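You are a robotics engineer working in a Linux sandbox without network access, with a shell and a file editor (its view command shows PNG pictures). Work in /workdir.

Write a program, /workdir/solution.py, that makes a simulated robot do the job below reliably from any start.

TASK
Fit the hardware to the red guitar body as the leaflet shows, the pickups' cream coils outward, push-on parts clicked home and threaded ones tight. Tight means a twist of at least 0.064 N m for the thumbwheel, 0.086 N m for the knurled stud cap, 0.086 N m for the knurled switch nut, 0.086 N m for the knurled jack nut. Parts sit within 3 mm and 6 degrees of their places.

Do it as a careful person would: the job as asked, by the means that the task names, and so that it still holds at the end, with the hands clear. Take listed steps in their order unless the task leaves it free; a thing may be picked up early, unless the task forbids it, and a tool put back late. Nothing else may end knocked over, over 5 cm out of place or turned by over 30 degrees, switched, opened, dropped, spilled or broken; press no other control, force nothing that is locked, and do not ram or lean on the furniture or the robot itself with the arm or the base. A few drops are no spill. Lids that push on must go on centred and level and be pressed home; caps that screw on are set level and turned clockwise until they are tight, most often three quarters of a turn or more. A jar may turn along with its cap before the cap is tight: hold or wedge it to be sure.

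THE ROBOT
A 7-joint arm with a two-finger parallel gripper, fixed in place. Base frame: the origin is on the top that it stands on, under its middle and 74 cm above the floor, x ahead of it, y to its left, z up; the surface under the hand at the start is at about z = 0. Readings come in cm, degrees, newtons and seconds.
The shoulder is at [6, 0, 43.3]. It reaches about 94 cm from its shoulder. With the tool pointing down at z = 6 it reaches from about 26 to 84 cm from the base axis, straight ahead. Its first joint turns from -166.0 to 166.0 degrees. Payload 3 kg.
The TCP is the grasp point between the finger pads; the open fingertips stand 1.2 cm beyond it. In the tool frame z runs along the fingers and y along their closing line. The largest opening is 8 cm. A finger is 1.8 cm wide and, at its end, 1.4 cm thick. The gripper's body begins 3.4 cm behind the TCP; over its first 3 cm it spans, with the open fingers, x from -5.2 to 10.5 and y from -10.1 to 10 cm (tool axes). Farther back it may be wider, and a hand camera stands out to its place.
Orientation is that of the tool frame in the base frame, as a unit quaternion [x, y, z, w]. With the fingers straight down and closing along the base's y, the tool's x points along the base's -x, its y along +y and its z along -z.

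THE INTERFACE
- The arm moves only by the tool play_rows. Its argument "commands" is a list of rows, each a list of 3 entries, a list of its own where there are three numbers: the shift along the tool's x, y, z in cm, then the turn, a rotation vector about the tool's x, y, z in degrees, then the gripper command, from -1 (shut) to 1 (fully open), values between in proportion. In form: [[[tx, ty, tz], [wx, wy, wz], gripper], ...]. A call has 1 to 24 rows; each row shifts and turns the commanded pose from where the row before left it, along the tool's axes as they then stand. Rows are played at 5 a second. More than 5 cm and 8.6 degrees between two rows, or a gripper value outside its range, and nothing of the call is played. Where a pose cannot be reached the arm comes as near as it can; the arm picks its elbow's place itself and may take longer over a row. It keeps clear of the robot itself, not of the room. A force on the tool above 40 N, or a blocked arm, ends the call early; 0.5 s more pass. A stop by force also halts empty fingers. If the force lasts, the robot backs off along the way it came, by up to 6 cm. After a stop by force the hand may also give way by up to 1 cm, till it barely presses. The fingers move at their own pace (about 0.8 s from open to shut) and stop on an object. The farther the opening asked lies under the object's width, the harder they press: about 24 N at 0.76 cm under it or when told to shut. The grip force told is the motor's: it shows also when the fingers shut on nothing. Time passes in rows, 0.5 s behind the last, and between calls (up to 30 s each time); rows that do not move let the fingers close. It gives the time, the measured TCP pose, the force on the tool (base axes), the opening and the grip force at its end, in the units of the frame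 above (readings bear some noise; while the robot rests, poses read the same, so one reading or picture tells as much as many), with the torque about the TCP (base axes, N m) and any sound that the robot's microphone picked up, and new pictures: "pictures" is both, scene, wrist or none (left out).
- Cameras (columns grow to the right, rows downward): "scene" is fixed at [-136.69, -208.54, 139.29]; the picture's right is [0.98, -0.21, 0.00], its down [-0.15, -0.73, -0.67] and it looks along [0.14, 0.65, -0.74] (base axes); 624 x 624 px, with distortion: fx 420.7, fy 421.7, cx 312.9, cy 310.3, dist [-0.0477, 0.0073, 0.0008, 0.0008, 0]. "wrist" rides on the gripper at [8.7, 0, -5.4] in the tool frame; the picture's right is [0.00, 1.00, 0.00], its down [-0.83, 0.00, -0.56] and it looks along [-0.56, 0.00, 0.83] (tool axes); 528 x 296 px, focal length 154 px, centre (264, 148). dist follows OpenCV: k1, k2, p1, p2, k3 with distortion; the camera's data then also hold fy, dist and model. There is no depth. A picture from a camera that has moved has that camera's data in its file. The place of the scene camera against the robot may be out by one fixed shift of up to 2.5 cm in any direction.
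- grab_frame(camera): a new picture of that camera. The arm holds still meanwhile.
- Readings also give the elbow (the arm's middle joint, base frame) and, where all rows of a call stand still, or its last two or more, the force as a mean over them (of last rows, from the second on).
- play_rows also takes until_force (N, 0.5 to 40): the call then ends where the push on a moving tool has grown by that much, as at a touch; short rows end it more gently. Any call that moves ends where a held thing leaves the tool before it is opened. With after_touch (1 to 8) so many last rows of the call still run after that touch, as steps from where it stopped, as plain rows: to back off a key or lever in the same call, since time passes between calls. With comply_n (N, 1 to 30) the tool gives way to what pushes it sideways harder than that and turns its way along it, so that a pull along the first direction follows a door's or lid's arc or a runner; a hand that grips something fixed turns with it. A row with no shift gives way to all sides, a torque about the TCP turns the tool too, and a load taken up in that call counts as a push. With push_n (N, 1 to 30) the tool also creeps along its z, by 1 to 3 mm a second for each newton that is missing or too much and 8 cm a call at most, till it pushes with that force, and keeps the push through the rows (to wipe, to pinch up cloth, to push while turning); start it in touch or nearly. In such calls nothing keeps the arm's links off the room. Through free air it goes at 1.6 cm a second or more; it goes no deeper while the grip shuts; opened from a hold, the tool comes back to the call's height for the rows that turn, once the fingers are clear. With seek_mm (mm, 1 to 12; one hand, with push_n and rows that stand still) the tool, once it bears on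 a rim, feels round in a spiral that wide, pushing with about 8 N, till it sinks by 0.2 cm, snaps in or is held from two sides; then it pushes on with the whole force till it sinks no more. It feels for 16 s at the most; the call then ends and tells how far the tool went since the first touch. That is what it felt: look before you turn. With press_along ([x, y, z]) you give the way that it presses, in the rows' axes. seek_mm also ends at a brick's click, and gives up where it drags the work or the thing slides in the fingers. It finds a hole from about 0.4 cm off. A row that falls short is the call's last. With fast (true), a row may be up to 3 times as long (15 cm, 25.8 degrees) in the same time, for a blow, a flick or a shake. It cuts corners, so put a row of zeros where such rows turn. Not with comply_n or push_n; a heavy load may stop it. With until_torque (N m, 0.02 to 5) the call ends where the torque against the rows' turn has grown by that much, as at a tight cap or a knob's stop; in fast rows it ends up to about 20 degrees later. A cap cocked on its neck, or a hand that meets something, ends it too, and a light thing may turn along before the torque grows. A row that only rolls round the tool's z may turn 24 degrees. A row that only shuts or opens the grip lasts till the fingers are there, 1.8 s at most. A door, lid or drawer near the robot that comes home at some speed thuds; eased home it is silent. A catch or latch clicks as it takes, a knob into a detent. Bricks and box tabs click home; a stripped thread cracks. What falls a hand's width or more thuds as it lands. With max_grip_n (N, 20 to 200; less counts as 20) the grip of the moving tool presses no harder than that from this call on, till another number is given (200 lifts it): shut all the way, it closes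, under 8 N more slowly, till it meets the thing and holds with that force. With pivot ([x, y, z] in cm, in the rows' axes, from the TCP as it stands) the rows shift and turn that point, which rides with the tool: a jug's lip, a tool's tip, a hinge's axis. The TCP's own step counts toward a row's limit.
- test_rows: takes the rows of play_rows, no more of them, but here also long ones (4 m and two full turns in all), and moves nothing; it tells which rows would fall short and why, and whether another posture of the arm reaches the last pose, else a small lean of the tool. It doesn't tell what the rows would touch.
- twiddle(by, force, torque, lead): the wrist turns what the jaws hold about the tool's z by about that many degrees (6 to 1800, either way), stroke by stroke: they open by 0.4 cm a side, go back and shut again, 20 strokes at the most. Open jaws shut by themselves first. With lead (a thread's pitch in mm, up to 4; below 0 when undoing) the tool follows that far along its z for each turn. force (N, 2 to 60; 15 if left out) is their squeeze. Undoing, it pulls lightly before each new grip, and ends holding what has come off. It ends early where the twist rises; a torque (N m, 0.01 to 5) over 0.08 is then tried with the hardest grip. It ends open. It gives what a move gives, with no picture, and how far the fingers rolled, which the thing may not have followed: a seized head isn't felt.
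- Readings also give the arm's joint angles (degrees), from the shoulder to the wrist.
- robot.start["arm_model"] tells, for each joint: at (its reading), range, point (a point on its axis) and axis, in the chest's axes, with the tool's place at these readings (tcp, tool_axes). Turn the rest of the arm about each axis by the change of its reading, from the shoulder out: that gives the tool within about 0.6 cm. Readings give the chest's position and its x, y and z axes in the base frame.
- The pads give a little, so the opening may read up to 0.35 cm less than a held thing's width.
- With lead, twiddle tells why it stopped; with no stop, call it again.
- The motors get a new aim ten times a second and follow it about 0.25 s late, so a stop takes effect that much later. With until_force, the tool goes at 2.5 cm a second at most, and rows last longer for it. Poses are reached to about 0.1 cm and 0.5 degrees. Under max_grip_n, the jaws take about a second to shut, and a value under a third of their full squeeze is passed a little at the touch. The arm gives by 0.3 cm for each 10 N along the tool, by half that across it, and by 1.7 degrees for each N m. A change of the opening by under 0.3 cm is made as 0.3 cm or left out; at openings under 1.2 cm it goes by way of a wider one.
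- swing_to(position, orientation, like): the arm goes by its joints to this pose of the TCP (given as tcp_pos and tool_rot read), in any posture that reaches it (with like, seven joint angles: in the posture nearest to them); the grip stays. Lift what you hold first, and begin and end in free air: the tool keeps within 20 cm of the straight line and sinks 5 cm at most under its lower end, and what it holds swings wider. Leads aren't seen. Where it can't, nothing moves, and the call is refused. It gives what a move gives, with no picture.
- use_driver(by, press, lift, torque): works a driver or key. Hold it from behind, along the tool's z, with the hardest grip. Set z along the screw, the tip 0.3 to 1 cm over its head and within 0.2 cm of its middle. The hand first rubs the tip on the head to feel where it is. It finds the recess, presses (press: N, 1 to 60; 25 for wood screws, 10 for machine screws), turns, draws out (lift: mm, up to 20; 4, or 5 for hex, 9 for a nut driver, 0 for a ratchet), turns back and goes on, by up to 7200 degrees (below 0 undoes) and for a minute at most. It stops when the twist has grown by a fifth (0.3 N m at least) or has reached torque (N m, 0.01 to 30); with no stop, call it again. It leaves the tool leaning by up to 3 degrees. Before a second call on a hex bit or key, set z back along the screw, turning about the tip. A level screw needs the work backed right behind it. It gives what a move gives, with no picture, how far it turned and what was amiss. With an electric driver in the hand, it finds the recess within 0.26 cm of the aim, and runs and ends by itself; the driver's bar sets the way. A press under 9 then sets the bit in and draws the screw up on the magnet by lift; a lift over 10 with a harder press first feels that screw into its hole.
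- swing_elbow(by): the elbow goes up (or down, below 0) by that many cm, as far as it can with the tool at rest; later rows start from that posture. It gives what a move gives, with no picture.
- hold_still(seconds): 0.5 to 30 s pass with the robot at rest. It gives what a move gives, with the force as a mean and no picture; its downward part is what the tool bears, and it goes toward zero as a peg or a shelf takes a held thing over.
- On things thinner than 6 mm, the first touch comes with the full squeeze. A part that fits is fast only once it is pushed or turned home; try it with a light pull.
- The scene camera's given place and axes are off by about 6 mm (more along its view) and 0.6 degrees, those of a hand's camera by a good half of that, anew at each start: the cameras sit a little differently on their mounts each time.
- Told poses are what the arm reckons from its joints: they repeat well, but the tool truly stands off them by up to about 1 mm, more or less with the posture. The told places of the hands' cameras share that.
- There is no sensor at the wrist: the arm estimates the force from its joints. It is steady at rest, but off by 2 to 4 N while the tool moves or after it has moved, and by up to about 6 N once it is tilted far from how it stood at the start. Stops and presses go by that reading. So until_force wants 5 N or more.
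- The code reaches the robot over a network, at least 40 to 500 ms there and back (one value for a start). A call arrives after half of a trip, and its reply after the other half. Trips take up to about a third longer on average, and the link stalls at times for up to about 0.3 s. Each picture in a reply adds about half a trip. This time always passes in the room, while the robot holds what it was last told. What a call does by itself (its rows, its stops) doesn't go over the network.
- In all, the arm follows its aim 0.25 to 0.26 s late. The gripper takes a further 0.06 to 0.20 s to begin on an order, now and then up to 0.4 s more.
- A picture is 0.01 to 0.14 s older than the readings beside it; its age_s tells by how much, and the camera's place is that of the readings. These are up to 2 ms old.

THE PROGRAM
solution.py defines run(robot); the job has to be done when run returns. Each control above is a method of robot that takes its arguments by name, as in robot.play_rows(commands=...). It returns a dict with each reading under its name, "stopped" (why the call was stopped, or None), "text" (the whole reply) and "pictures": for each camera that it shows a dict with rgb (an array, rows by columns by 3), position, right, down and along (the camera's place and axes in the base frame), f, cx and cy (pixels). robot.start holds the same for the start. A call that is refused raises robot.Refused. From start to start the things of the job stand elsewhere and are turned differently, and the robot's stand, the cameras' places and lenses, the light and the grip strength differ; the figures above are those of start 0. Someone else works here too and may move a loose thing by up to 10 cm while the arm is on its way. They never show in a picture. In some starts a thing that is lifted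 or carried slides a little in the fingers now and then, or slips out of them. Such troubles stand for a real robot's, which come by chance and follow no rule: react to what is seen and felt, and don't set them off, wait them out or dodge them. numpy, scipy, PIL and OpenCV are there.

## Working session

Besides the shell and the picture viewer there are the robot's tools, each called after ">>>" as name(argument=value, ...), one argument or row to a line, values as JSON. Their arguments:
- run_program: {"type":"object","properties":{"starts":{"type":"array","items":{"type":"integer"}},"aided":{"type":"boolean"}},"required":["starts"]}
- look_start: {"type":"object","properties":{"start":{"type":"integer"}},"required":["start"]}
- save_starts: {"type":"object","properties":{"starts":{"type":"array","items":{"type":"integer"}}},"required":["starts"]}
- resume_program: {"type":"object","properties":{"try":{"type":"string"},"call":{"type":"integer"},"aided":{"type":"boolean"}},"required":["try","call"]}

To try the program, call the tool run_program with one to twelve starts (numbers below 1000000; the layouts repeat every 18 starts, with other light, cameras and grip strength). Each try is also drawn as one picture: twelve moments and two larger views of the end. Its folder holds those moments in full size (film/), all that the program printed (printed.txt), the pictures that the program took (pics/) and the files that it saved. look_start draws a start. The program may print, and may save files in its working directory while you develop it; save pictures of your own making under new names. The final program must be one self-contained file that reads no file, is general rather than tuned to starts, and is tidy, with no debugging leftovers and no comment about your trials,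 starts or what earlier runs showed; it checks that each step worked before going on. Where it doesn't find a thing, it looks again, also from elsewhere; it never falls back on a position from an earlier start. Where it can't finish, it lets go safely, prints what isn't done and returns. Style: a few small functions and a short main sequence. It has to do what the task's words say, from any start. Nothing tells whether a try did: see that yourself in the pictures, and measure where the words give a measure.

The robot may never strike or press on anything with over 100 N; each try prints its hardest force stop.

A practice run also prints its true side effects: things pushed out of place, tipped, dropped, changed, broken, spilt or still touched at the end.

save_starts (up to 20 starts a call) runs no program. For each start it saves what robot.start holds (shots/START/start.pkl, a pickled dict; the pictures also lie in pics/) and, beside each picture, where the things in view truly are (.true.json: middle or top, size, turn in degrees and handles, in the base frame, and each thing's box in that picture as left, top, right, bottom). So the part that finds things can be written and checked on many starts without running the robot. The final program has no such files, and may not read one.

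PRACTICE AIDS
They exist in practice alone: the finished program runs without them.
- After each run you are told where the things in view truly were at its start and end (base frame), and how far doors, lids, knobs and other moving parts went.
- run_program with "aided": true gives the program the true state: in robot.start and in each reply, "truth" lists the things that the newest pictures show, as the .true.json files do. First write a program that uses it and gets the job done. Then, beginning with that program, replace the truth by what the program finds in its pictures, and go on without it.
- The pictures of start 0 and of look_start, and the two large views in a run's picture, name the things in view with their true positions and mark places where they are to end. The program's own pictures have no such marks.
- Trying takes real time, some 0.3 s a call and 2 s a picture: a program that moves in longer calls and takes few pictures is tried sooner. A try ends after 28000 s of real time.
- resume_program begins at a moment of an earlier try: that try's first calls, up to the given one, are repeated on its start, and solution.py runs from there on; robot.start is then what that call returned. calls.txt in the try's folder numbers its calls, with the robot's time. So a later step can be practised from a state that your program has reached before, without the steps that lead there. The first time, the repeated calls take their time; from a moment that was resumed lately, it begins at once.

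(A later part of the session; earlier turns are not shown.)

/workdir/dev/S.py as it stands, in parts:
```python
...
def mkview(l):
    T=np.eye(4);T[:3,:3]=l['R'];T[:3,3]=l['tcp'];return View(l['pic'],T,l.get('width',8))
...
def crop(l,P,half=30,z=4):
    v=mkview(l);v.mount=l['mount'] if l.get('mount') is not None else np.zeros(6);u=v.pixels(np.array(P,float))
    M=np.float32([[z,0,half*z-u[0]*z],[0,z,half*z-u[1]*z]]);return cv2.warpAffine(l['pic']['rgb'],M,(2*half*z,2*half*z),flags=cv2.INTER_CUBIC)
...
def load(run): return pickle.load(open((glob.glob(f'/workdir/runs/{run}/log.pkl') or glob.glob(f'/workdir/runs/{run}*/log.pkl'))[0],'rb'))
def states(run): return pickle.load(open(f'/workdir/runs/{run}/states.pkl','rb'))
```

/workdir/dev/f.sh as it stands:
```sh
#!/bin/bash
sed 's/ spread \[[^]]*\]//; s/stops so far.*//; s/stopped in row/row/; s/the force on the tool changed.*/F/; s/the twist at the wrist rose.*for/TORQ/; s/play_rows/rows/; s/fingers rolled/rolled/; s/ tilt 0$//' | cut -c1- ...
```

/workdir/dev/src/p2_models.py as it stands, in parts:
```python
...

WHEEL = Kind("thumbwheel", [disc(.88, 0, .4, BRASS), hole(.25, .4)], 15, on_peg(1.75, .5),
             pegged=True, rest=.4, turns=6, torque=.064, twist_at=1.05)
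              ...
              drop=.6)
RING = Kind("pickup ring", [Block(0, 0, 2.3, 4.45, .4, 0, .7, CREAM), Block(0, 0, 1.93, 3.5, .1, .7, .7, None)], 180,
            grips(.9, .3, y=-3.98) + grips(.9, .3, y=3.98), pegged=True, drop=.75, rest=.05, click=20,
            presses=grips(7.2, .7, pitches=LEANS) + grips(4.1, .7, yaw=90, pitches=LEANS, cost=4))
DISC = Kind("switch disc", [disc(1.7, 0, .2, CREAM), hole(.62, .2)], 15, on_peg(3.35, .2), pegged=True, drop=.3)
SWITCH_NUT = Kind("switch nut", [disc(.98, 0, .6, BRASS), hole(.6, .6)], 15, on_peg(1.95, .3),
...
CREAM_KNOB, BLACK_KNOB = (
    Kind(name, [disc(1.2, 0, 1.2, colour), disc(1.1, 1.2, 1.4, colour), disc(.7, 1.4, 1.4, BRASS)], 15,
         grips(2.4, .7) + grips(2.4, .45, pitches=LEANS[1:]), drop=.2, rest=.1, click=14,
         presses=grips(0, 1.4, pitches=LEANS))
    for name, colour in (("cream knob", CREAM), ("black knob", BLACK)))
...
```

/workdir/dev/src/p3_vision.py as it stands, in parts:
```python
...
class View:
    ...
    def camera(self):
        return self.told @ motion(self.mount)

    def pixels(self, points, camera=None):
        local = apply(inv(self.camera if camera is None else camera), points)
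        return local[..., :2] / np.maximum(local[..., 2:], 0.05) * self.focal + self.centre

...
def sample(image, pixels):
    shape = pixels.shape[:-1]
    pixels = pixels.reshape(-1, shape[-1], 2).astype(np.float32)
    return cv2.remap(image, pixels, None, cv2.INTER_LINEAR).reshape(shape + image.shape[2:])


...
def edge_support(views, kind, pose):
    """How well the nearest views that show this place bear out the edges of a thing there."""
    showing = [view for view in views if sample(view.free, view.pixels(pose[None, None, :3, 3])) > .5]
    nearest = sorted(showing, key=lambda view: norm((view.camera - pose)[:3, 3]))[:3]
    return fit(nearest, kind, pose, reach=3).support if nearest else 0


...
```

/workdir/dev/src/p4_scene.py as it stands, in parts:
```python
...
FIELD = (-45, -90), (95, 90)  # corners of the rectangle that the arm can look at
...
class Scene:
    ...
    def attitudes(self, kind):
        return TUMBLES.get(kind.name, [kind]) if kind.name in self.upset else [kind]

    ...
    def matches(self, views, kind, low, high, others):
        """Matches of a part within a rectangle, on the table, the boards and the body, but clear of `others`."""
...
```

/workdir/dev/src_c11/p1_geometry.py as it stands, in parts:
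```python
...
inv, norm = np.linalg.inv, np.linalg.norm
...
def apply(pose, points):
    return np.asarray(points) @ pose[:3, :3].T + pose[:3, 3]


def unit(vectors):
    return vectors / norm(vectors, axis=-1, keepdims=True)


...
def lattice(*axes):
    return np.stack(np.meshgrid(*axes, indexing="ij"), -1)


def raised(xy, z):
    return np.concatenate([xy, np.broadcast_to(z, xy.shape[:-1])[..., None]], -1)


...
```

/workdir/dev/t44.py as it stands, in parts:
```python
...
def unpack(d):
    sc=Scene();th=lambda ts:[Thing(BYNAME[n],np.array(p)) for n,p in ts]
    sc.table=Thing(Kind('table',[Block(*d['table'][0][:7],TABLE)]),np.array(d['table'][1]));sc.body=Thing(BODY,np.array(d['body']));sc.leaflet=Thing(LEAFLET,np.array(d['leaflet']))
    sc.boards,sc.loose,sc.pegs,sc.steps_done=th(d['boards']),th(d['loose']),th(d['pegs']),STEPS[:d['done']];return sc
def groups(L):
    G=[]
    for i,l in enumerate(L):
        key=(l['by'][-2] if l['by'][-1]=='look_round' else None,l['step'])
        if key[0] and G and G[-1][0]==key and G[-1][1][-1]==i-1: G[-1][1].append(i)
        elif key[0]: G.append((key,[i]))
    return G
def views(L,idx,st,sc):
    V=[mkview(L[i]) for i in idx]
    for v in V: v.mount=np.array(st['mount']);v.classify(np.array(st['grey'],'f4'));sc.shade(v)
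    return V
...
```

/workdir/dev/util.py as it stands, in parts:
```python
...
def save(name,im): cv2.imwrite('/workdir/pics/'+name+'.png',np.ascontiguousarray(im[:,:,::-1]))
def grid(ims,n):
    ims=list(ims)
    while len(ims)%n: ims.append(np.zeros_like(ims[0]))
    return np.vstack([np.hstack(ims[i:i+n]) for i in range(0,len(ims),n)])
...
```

```bash
cd /workdir/runs; grep -B4 "^TROUBLE something is in the way" 048_start13/dbg.txt 048_start11/dbg.txt | grep "  \. [0-9]" | sh ../dev/f.sh 200 | cut -c14-; cd ../dev; cat > t43.py <<'EOF'
from S import *
def shots(run,step,P,n=4,half=40,z=3,frm=0):
    L=load(run);E=[l for l in L if l['step']==step][frm:];P=np.array(P,float);c=[]
    for l in E:
        v=mkview(l);u=v.pixels(P)
        if 20<u[0]<508 and 20<u[1]<260 and sample(v.free,u[None,None])>.5: c.append((norm(v.camera[:3,3]-P),l))
    c.sort(key=lambda e:e[0]);pick=[c[int(k*(len(c)-1)/(n+1))] for k in range(n)]
    print(run,step,len(c),[round(d) for d,_ in pick]);return [crop(l,P,half,z) for _,l in pick]
if __name__=='__main__':
    L=load('048_start6');B=[l for l in L if l['step']==17][-1]['body'];P=apply(B,(25.1,9.7,1.2));print(P)
    print({tuple(t['centre']):t.get('tilt') for l in L if l['step']>=17 for t in l['truth'] if t['name']=='volume knob'})
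    save('a',grid(shots('048_start6',19,P)+shots('048_start6',9,(42.1,-20.8,2.4))+shots('048_start0',15,(31.5,57.2,3.1),frm=5)+shots('048_start13',10,(31.3,53.2,.9),frm=5),4))
EOF
python t43.py
```

```text
bg.txt-  . 1852 t3193.9 rows 1  [31.34 52.98  5.08] F [-1.1, -1.5, 1.0] w 4.49 g 0.2 q [ 63  47   0 112  -2  20 -38]  
bg.txt-  . 1853 t3196.3 rows 8 {'until_force': 8} [31.2  53.04  2.91] F [-1.4, -0.9, 3.6] w 4.49 g 0.0 q [ 63  50   1 110  -2  19 -38] row 8: F
bg.txt-  . 1854 t3197.6 rows 3 {'until_force': 8} [31.21 53.04  2.91] F [-1.7, -1.1, 3.2] w 4.49 g 0.1 q [ 63  50   1 110  -3  19 -38] row 2: F
bg.txt-  . 1855 t3198.9 rows 3  [31.26 53.09  5.03] F [-1.7, -0.5, 0.2] w 4.49 g 0.1 q [ 62  47   1 112  -3  20 -38]  
bg.txt-  . 1956 t3385.1 rows 1  [31.32 52.98  5.01] F [-2.7, -0.5, 1.6] w 4.49 g 0.0 q [ 65  47  -1 112   1  21 -26]  
bg.txt-  . 1957 t3387.4 rows 8 {'until_force': 8} [31.23 53.01  2.88] F [-2.2, -1.3, 3.3] w 4.49 g 0.1 q [ 65  50  -1 110   1  19 -26] row 8: F
bg.txt-  . 1958 t3388.8 rows 3 {'until_force': 8} [31.24 53.04  2.87] F [-1.2, -0.2, 1.8] w 4.49 g 0.1 q [ 65  50  -1 110   1  18 -26] row 3: F
bg.txt-  . 1959 t3390.2 rows 3  [31.2  53.08  5.03] F [-1.9, 0.4, 1.4] w 4.49 g 0.0 q [ 64  47   0 112   1  20 -26]  
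bg.txt-  . 2062 t3567.8 rows 1  [31.43 53.17  5.06] F [-1.9, -0.7, 1.4] w 4.49 g 0.0 q [ 63  47   1 112  -2  20 -69]  
bg.txt-  . 2063 t3569.9 rows 8 {'until_force': 8} [31.42 53.3   3.3 ] F [-0.7, -0.4, 4.2] w 4.49 g 0.0 q [ 63  49   1 110  -2  19 -68] row 7: F
bg.txt-  . 2064 t3571.3 rows 4 {'until_force': 8} [31.43 53.3   3.3 ] F [-1.9, 0.1, 3.6] w 4.48 g 0.0 q [ 63  49   0 110  -2  19 -68] row 3: F
bg.txt-  . 2065 t3572.5 rows 2  [31.28 53.15  4.97] F [-1.5, -0.2, 0.9] w 4.49 g 0.0 q [ 63  47   1 112  -2  20 -68]  
bg.txt-  . 1500 t2748.0 rows 1  [ 37.62 -11.74   5.  ] F [1.0, 0.5, 0.4] w 3.04 g 0.2 q [-17  36  10 143  95  -6 -43]  
bg.txt-  . 1501 t2750.5 rows 8 {'until_force': 8} [ 37.75 -11.8    2.94] F [1.7, 0.7, 2.4] w 3.04 g 0.0 q [ -8  40   2 138 107  -1 -54] row 8: F
bg.txt-  . 1502 t2752.0 rows 3 {'until_force': 8} [ 37.78 -11.79   2.93] F [1.2, 1.2, 0.5] w 3.04 g 0.3 q [ -9  40   2 138 105  -1 -53] row 3: F
bg.txt-  . 1503 t2753.6 rows 3  [ 37.62 -11.74   4.99] F [1.1, 0.0, -1.4] w 3.04 g 0.0 q [-14  36   8 143  95  -5 -44]  
bg.txt-  . 1603 t2944.5 rows 1  [ 37.68 -11.81   5.05] F [1.8, -0.5, 0.4] w 3.08 g 0.0 q [ -8  35   2 143  97  -1 -13]  
bg.txt-  . 1604 t2946.7 rows 8 {'until_force': 8} [ 37.72 -11.81   3.35] F [0.9, 0.2, 2.6] w 3.08 g 0.0 q [ -6  39   0 140 102   0 -18] row 6: F
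bg.txt-  . 1605 t2948.2 rows 4 {'until_force': 8} [ 37.74 -11.8    3.35] F [-0.3, 0.5, 2.0] w 3.08 g 0.0 q [ -6  39   0 140 102   0 -18] row 2: F
bg.txt-  . 1606 t2949.5 rows 2  [ 37.72 -11.79   5.01] F [0.1, 1.1, 0.7] w 3.08 g 0.1 q [ -8  35   2 144  93  -1  -9]  
[ 27.87 -36.8    1.2 ]
{(16.8, -55.1, 0.7): 0, (16.9, -55.0, 0.7): 0, (27.8, -36.8, 1.2): 90, (3.5, -24.8, 0.7): 0, (27.8, -36.7, 1.2): 90, (18.8, -39.9, 1.2): 90, (18.8, -40.2, 0.7): 180, (18.1, -39.0, 1.2): 90, (18.9, -40.3, 0.7): 0, (19.0, -40.3, 0.7): 0, (24.7, 4.6, 8.0): 0, (24.8, 4.5, 5.3): 0, (23.5, 0.8, 8.1): 1, (23.6, 0.7, 5.3): 0}
048_start6 19 21 [31, 35, 38, 41]
048_start6 9 23 [23, 29, 33, 38]
048_start0 15 22 [12, 13, 23, 30]
048_start13 10 41 [13, 15, 15, 25]
```

View /workdir/pics/a.png

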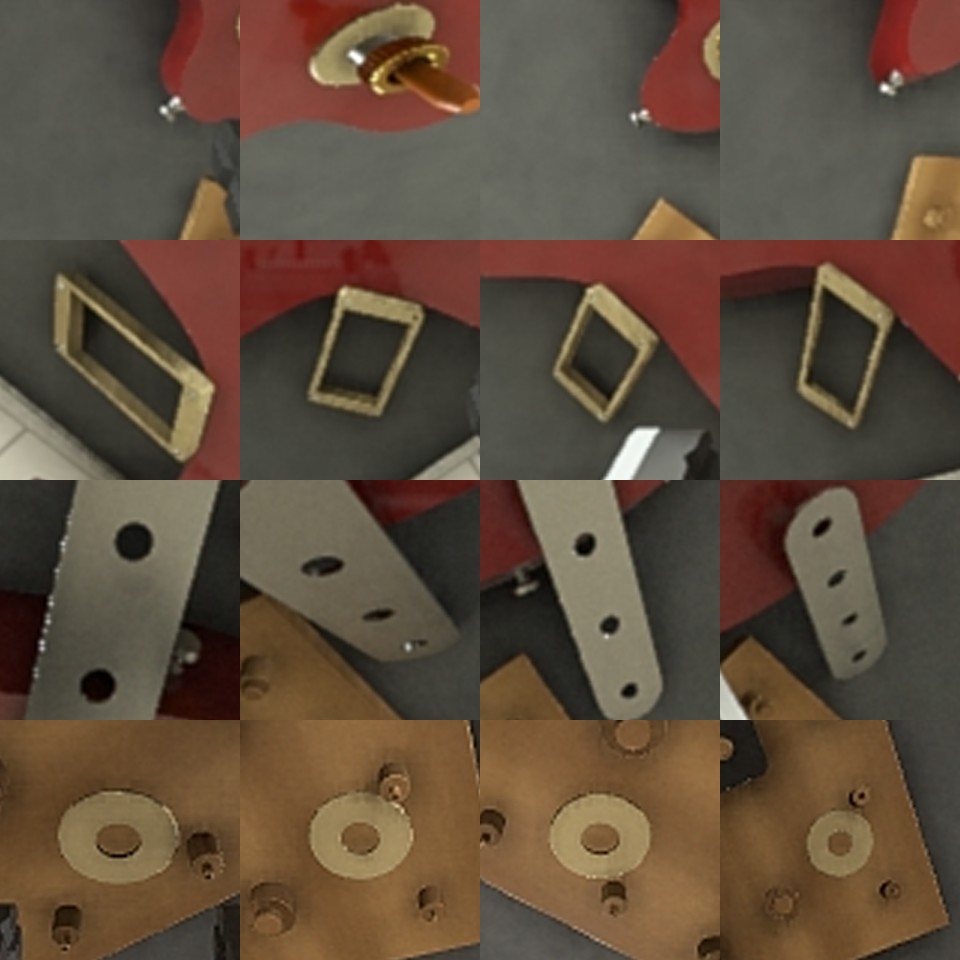

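```bash
cd /workdir/runs; show(){ grep -v "^  \." $1/dbg.txt | awk -v n="$2" -v k="$3" '/^==== step/{p=($3==n)} p && (!/^found/ || index($0,k)) && !/^body/ && !/^survey/ && NF' | sed 's/ tilt 0$//' | cut -c1-170 | head -${4:-30}; echo; }; show 048_start6 18 "knob" 40; show 048_start9 13 jack 14 | tail -8; show 048_start0 13 "jack p" 14 | tail -7;  show 048_start6 15 control 24 | tail -16
```

```text
==== step 18 cream knob call 3246 real 6630
again cream knob 1 1.77 support 0.7 moved [0.04 0.08 0.  ]  | off [-0.03  0.02] foot 0.00 yaw 0.0
plan cream knob 7.3 True [30.27  5.22  6.1 ] [-0.  0. -1.] 3.5
again cream knob 1 1.75 support 0.68 moved [-0.01  0.    0.  ]  | off [-0.04  0.03] foot 0.00 yaw 0.0
held 1 [-0.04 -0.    0.  ] [ 0. -0. -0.] support 0.66 | off [-0.07  0.04] foot 0.01 yaw 0.0
DROP cream knob [29.53  0.94] body [-9.55 -5.33]
TROUBLE the cream knob slipped out of the fingers
==== step 18 cream knob call 3261 real 6651
seated cream knob [-0.07 -0.07 -0.07] -0.0 support 0.09 like 0.03 | off [-3.42 -0.8 ] foot 0.40 yaw 0.0 tilt 180
found cream knob  [  3.4 -24.8   0. ] 0.30 WRONG 29.5 
found black knob SIDE [27.88 -8.42  4.9 ] 0.12 WRONG 13.3
again cream knob 5 1.16 support 0.47 moved [ 0.08 -0.02  0.  ]  
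aslant 1.16 support 0.47 [  3.48 -24.82  -0.  ] [-0.  0.  1.] 
again cream knob 1 1.24 support 0.55 moved [ 0.06 -0.07  0.  ]  
plan cream knob 7.4 True [  3.53 -24.88   1.9 ] [-0. -0. -1.] 3.5
again cream knob 1 1.17 support 0.55 moved [-0.06  0.    0.  ]  
held 1 [-0.12 -0.01  0.  ] [-0.  0. -0.] support 0.64 
held 3 [-0.01  0.   -0.03] [-0.   -0.37  0.  ] support 0.52 | off [-3.63 -0.84] foot 3.08 yaw 0.0 tilt 180
touch cream knob True False [ 0.01 -0.03  0.63]
sought [-0.05 -0.15 -0.25]
pressed 0 [-0.06 -0.13 -0.27]
click touch [ 0.04 -0.05 -0.03]
click 14.0 0 [ 0.03 -0.05 -0.03]
click 22.0 0 [ 0.03 -0.05 -0.04]
click 30.0 0 [ 0.03 -0.05 -0.04]
seated cream knob [ 0.02  0.04 -0.07] 0.0 support 0.56 like 0.39 | off [-3.41 -0.79] foot 0.40 yaw 0.0 tilt 180
check

==== step 13 jack plate call 1428 real 3686
seated jack plate [ 0.02 -0.02 -0.08] 0.1 support 0.14 like 0.0 | off [ 1.19 -7.24] foot 4.20 yaw -13.2 tilt 180
found jack plate  [37.06 42.46  0.  ] 0.37  
found jack nut  [36.11 47.46  1.7 ] 0.47  
again jack plate 5 1.07 support 0.41 moved [-0.08 -0.33  0.  ]  | off [-0.02  0.03] foot 0.00 yaw -0.1 tilt 180
aslant 1.19 support 0.54 [36.98 42.11 -0.07] [-0.01  0.01  1.  ] | off [-0.02  0.02] foot -0.07 yaw -0.1 tilt 180
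TROUBLE the jack plate is out of reach

seated jack plate [ 0.02  0.03 -0.11] -0.1 support 0.16 like 0.01 | off [ -1.06 -10.42] foot 3.40 yaw -7.6
found jack plate  [40.95 59.11  0.8 ] 0.51  
again jack plate 5 1.35 support 0.48 moved [0.12 0.07 0.  ]  | off [ 0.07 -0.02] foot 0.00 yaw 0.1
aslant 1.48 support 0.6 [41.08 59.2   0.74] [-0.  0.  1.] | off [ 0.08 -0.  ] foot -0.06 yaw -0.0
TROUBLE the jack plate is out of reach
==== step 13 jack plate call 2626 real 5660

found control plate  [37.1 13.6  0. ] 0.52  
again control plate 5 1.44 support 0.58 moved [ 0.1  -0.02  0.  ]  | off [-0.   -0.02] foot 0.00 yaw 0.4
aslant 1.44 support 0.58 [37.2  13.58 -0.  ] [-0. -0.  1.] | off [-0.   -0.02] foot -0.00 yaw 0.4
again control plate 1 1.73 support 0.75 moved [0.02 0.06 0.  ]  | off [0.02 0.04] foot 0.00 yaw 0.4
plan control plate 15.1 True [32.16 16.87  1.23] [ 0. -0. -1.] 4.5
again control plate 1 1.64 support 0.73 moved [0.02 0.   0.  ]  | off [0.03 0.04] foot 0.00 yaw 0.5
held 1 [ 0.   -0.04  0.  ] [-0.   0.  -0.2] support 0.79 | off [0.05 0.07] foot 0.02 yaw -0.1
TROUBLE the control plate slipped out of the fingers
==== step 15 control plate call 2325 real 5495
seated control plate [0.01 0.03 0.06] -0.2 support 0.26 like -0.01 | off [ -9.22 -11.59] foot 4.20 yaw 72.9 tilt 180
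found control plate  [33.5 14.4  0. ] 0.49  
again control plate 5 1.46 support 0.6 moved [-0.04 -0.18  0.  ]  | off [0.06 0.02] foot 0.00 yaw -0.4 tilt 180
aslant 1.47 support 0.6 [33.46 14.22  0.01] [-0.    0.01  1.  ] | off [0.06 0.02] foot 0.01 yaw -0.4 tilt 180
TROUBLE the control plate is out of reach
==== step 15 control plate call 2421 real 5650
```

```bash
cd /workdir/dev; cat > t46.py <<'EOF'
from t44 import *
r,step='048_start6',18
L=load(r);ST=states(r);idx=[i for (by,s),i in groups(L) if by=='survey' and s==step][0]
sc=unpack(ST[step]);sc.body.pose=L[idx[-1]]['body'];sc.upset={'cream knob','black knob'};V=views(L,idx,ST[step],sc);sc.loose=[]
for up in (CREAM_KNOB,BLACK_KNOB):
    for n,k in enumerate(sc.attitudes(up)):
        print(k.name,n,[(round(float(s),2),round(float(edge_support(V,k,p)),2),p[:3,3].round(1).tolist()) for s,p in sc.matches(V,k,*FIELD,[])[:4]])
from t43 import shots
ims=shots(r,18,(27,1.5,5.2),frm=5,half=20,z=6)
L=load('047_start69');st=states('047_start69');E=[l for l in L if l['step']==19 and l['by'][-1]=='look_round']
for name,n in (('pickup ring',8),('control plate',15),('switch disc',10),('thumbwheel',0)):
    P=np.array([p for k,p in st[19]['pegs'] if k==name][0]);V=[mkview(l) for l in E]
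    for v in V: v.mount=np.array(st[19]['mount'])
    v=min((v for v in V if sample(v.free,v.pixels(P[None,None,:3,3]))>.5),key=lambda v:norm(v.camera[:3,3]-P[:3,3])/unit(v.camera[:3,3]-P[:3,3])[2]**4)
    g=lattice(np.arange(-8,8,1/15),np.arange(-8,8,1/15))[:240,:240];im=sample(v.rgb,v.pixels(apply(P,raised(g,0)))).astype('u1');im[::30,::3]=255;im[::3,::30]=255;ims.append(im)
save('a',cv2.resize(grid(ims,4),None,fx=1.4,fy=1.4))
EOF
python t46.py
```

```text
cream knob 0 [(0.32, 0.28, [27.0, 1.5, 4.2]), (0.3, 0.55, [3.4, -24.8, 0.0]), (0.13, 0.2, [28.0, -19.7, 4.9]), (0.11, 0.25, [24.4, -17.9, 4.9])]
cream knob 1 [(0.45, 0.27, [27.1, 1.8, 4.2]), (0.33, 0.2, [28.3, -19.8, 4.9]), (0.28, 0.23, [34.5, -10.0, 4.9]), (0.28, 0.25, [39.5, -19.0, 0.0])]
cream knob 2 [(0.69, 0.41, [27.0, 1.5, 4.2]), (0.35, 0.19, [28.0, -19.7, 4.9]), (0.29, 0.23, [24.4, -17.9, 4.9]), (0.24, 0.23, [34.2, -9.3, 2.8])]
black knob 0 [(0.38, 0.55, [3.4, -24.8, 0.0]), (0.15, 0.21, [28.8, -18.1, 4.9]), (0.14, 0.22, [25.2, -16.3, 4.9]), (0.12, 0.21, [27.8, -17.5, 4.9])]
black knob 1 [(0.48, 0.21, [71.9, -47.8, 0.0]), (0.48, 0.13, [71.5, -39.8, 0.0]), (0.48, 0.16, [71.7, -32.2, 0.0]), (0.47, 0.15, [71.5, -41.4, 0.0])]
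black knob 2 [(0.39, 0.22, [29.0, -18.1, 4.9]), (0.33, 0.24, [25.2, -16.3, 4.9]), (0.32, 0.23, [5.2, -24.8, 0.0]), (0.32, 0.2, [16.6, -22.0, 0.0])]
048_start6 18 5 [11, 11, 14, 27]
```

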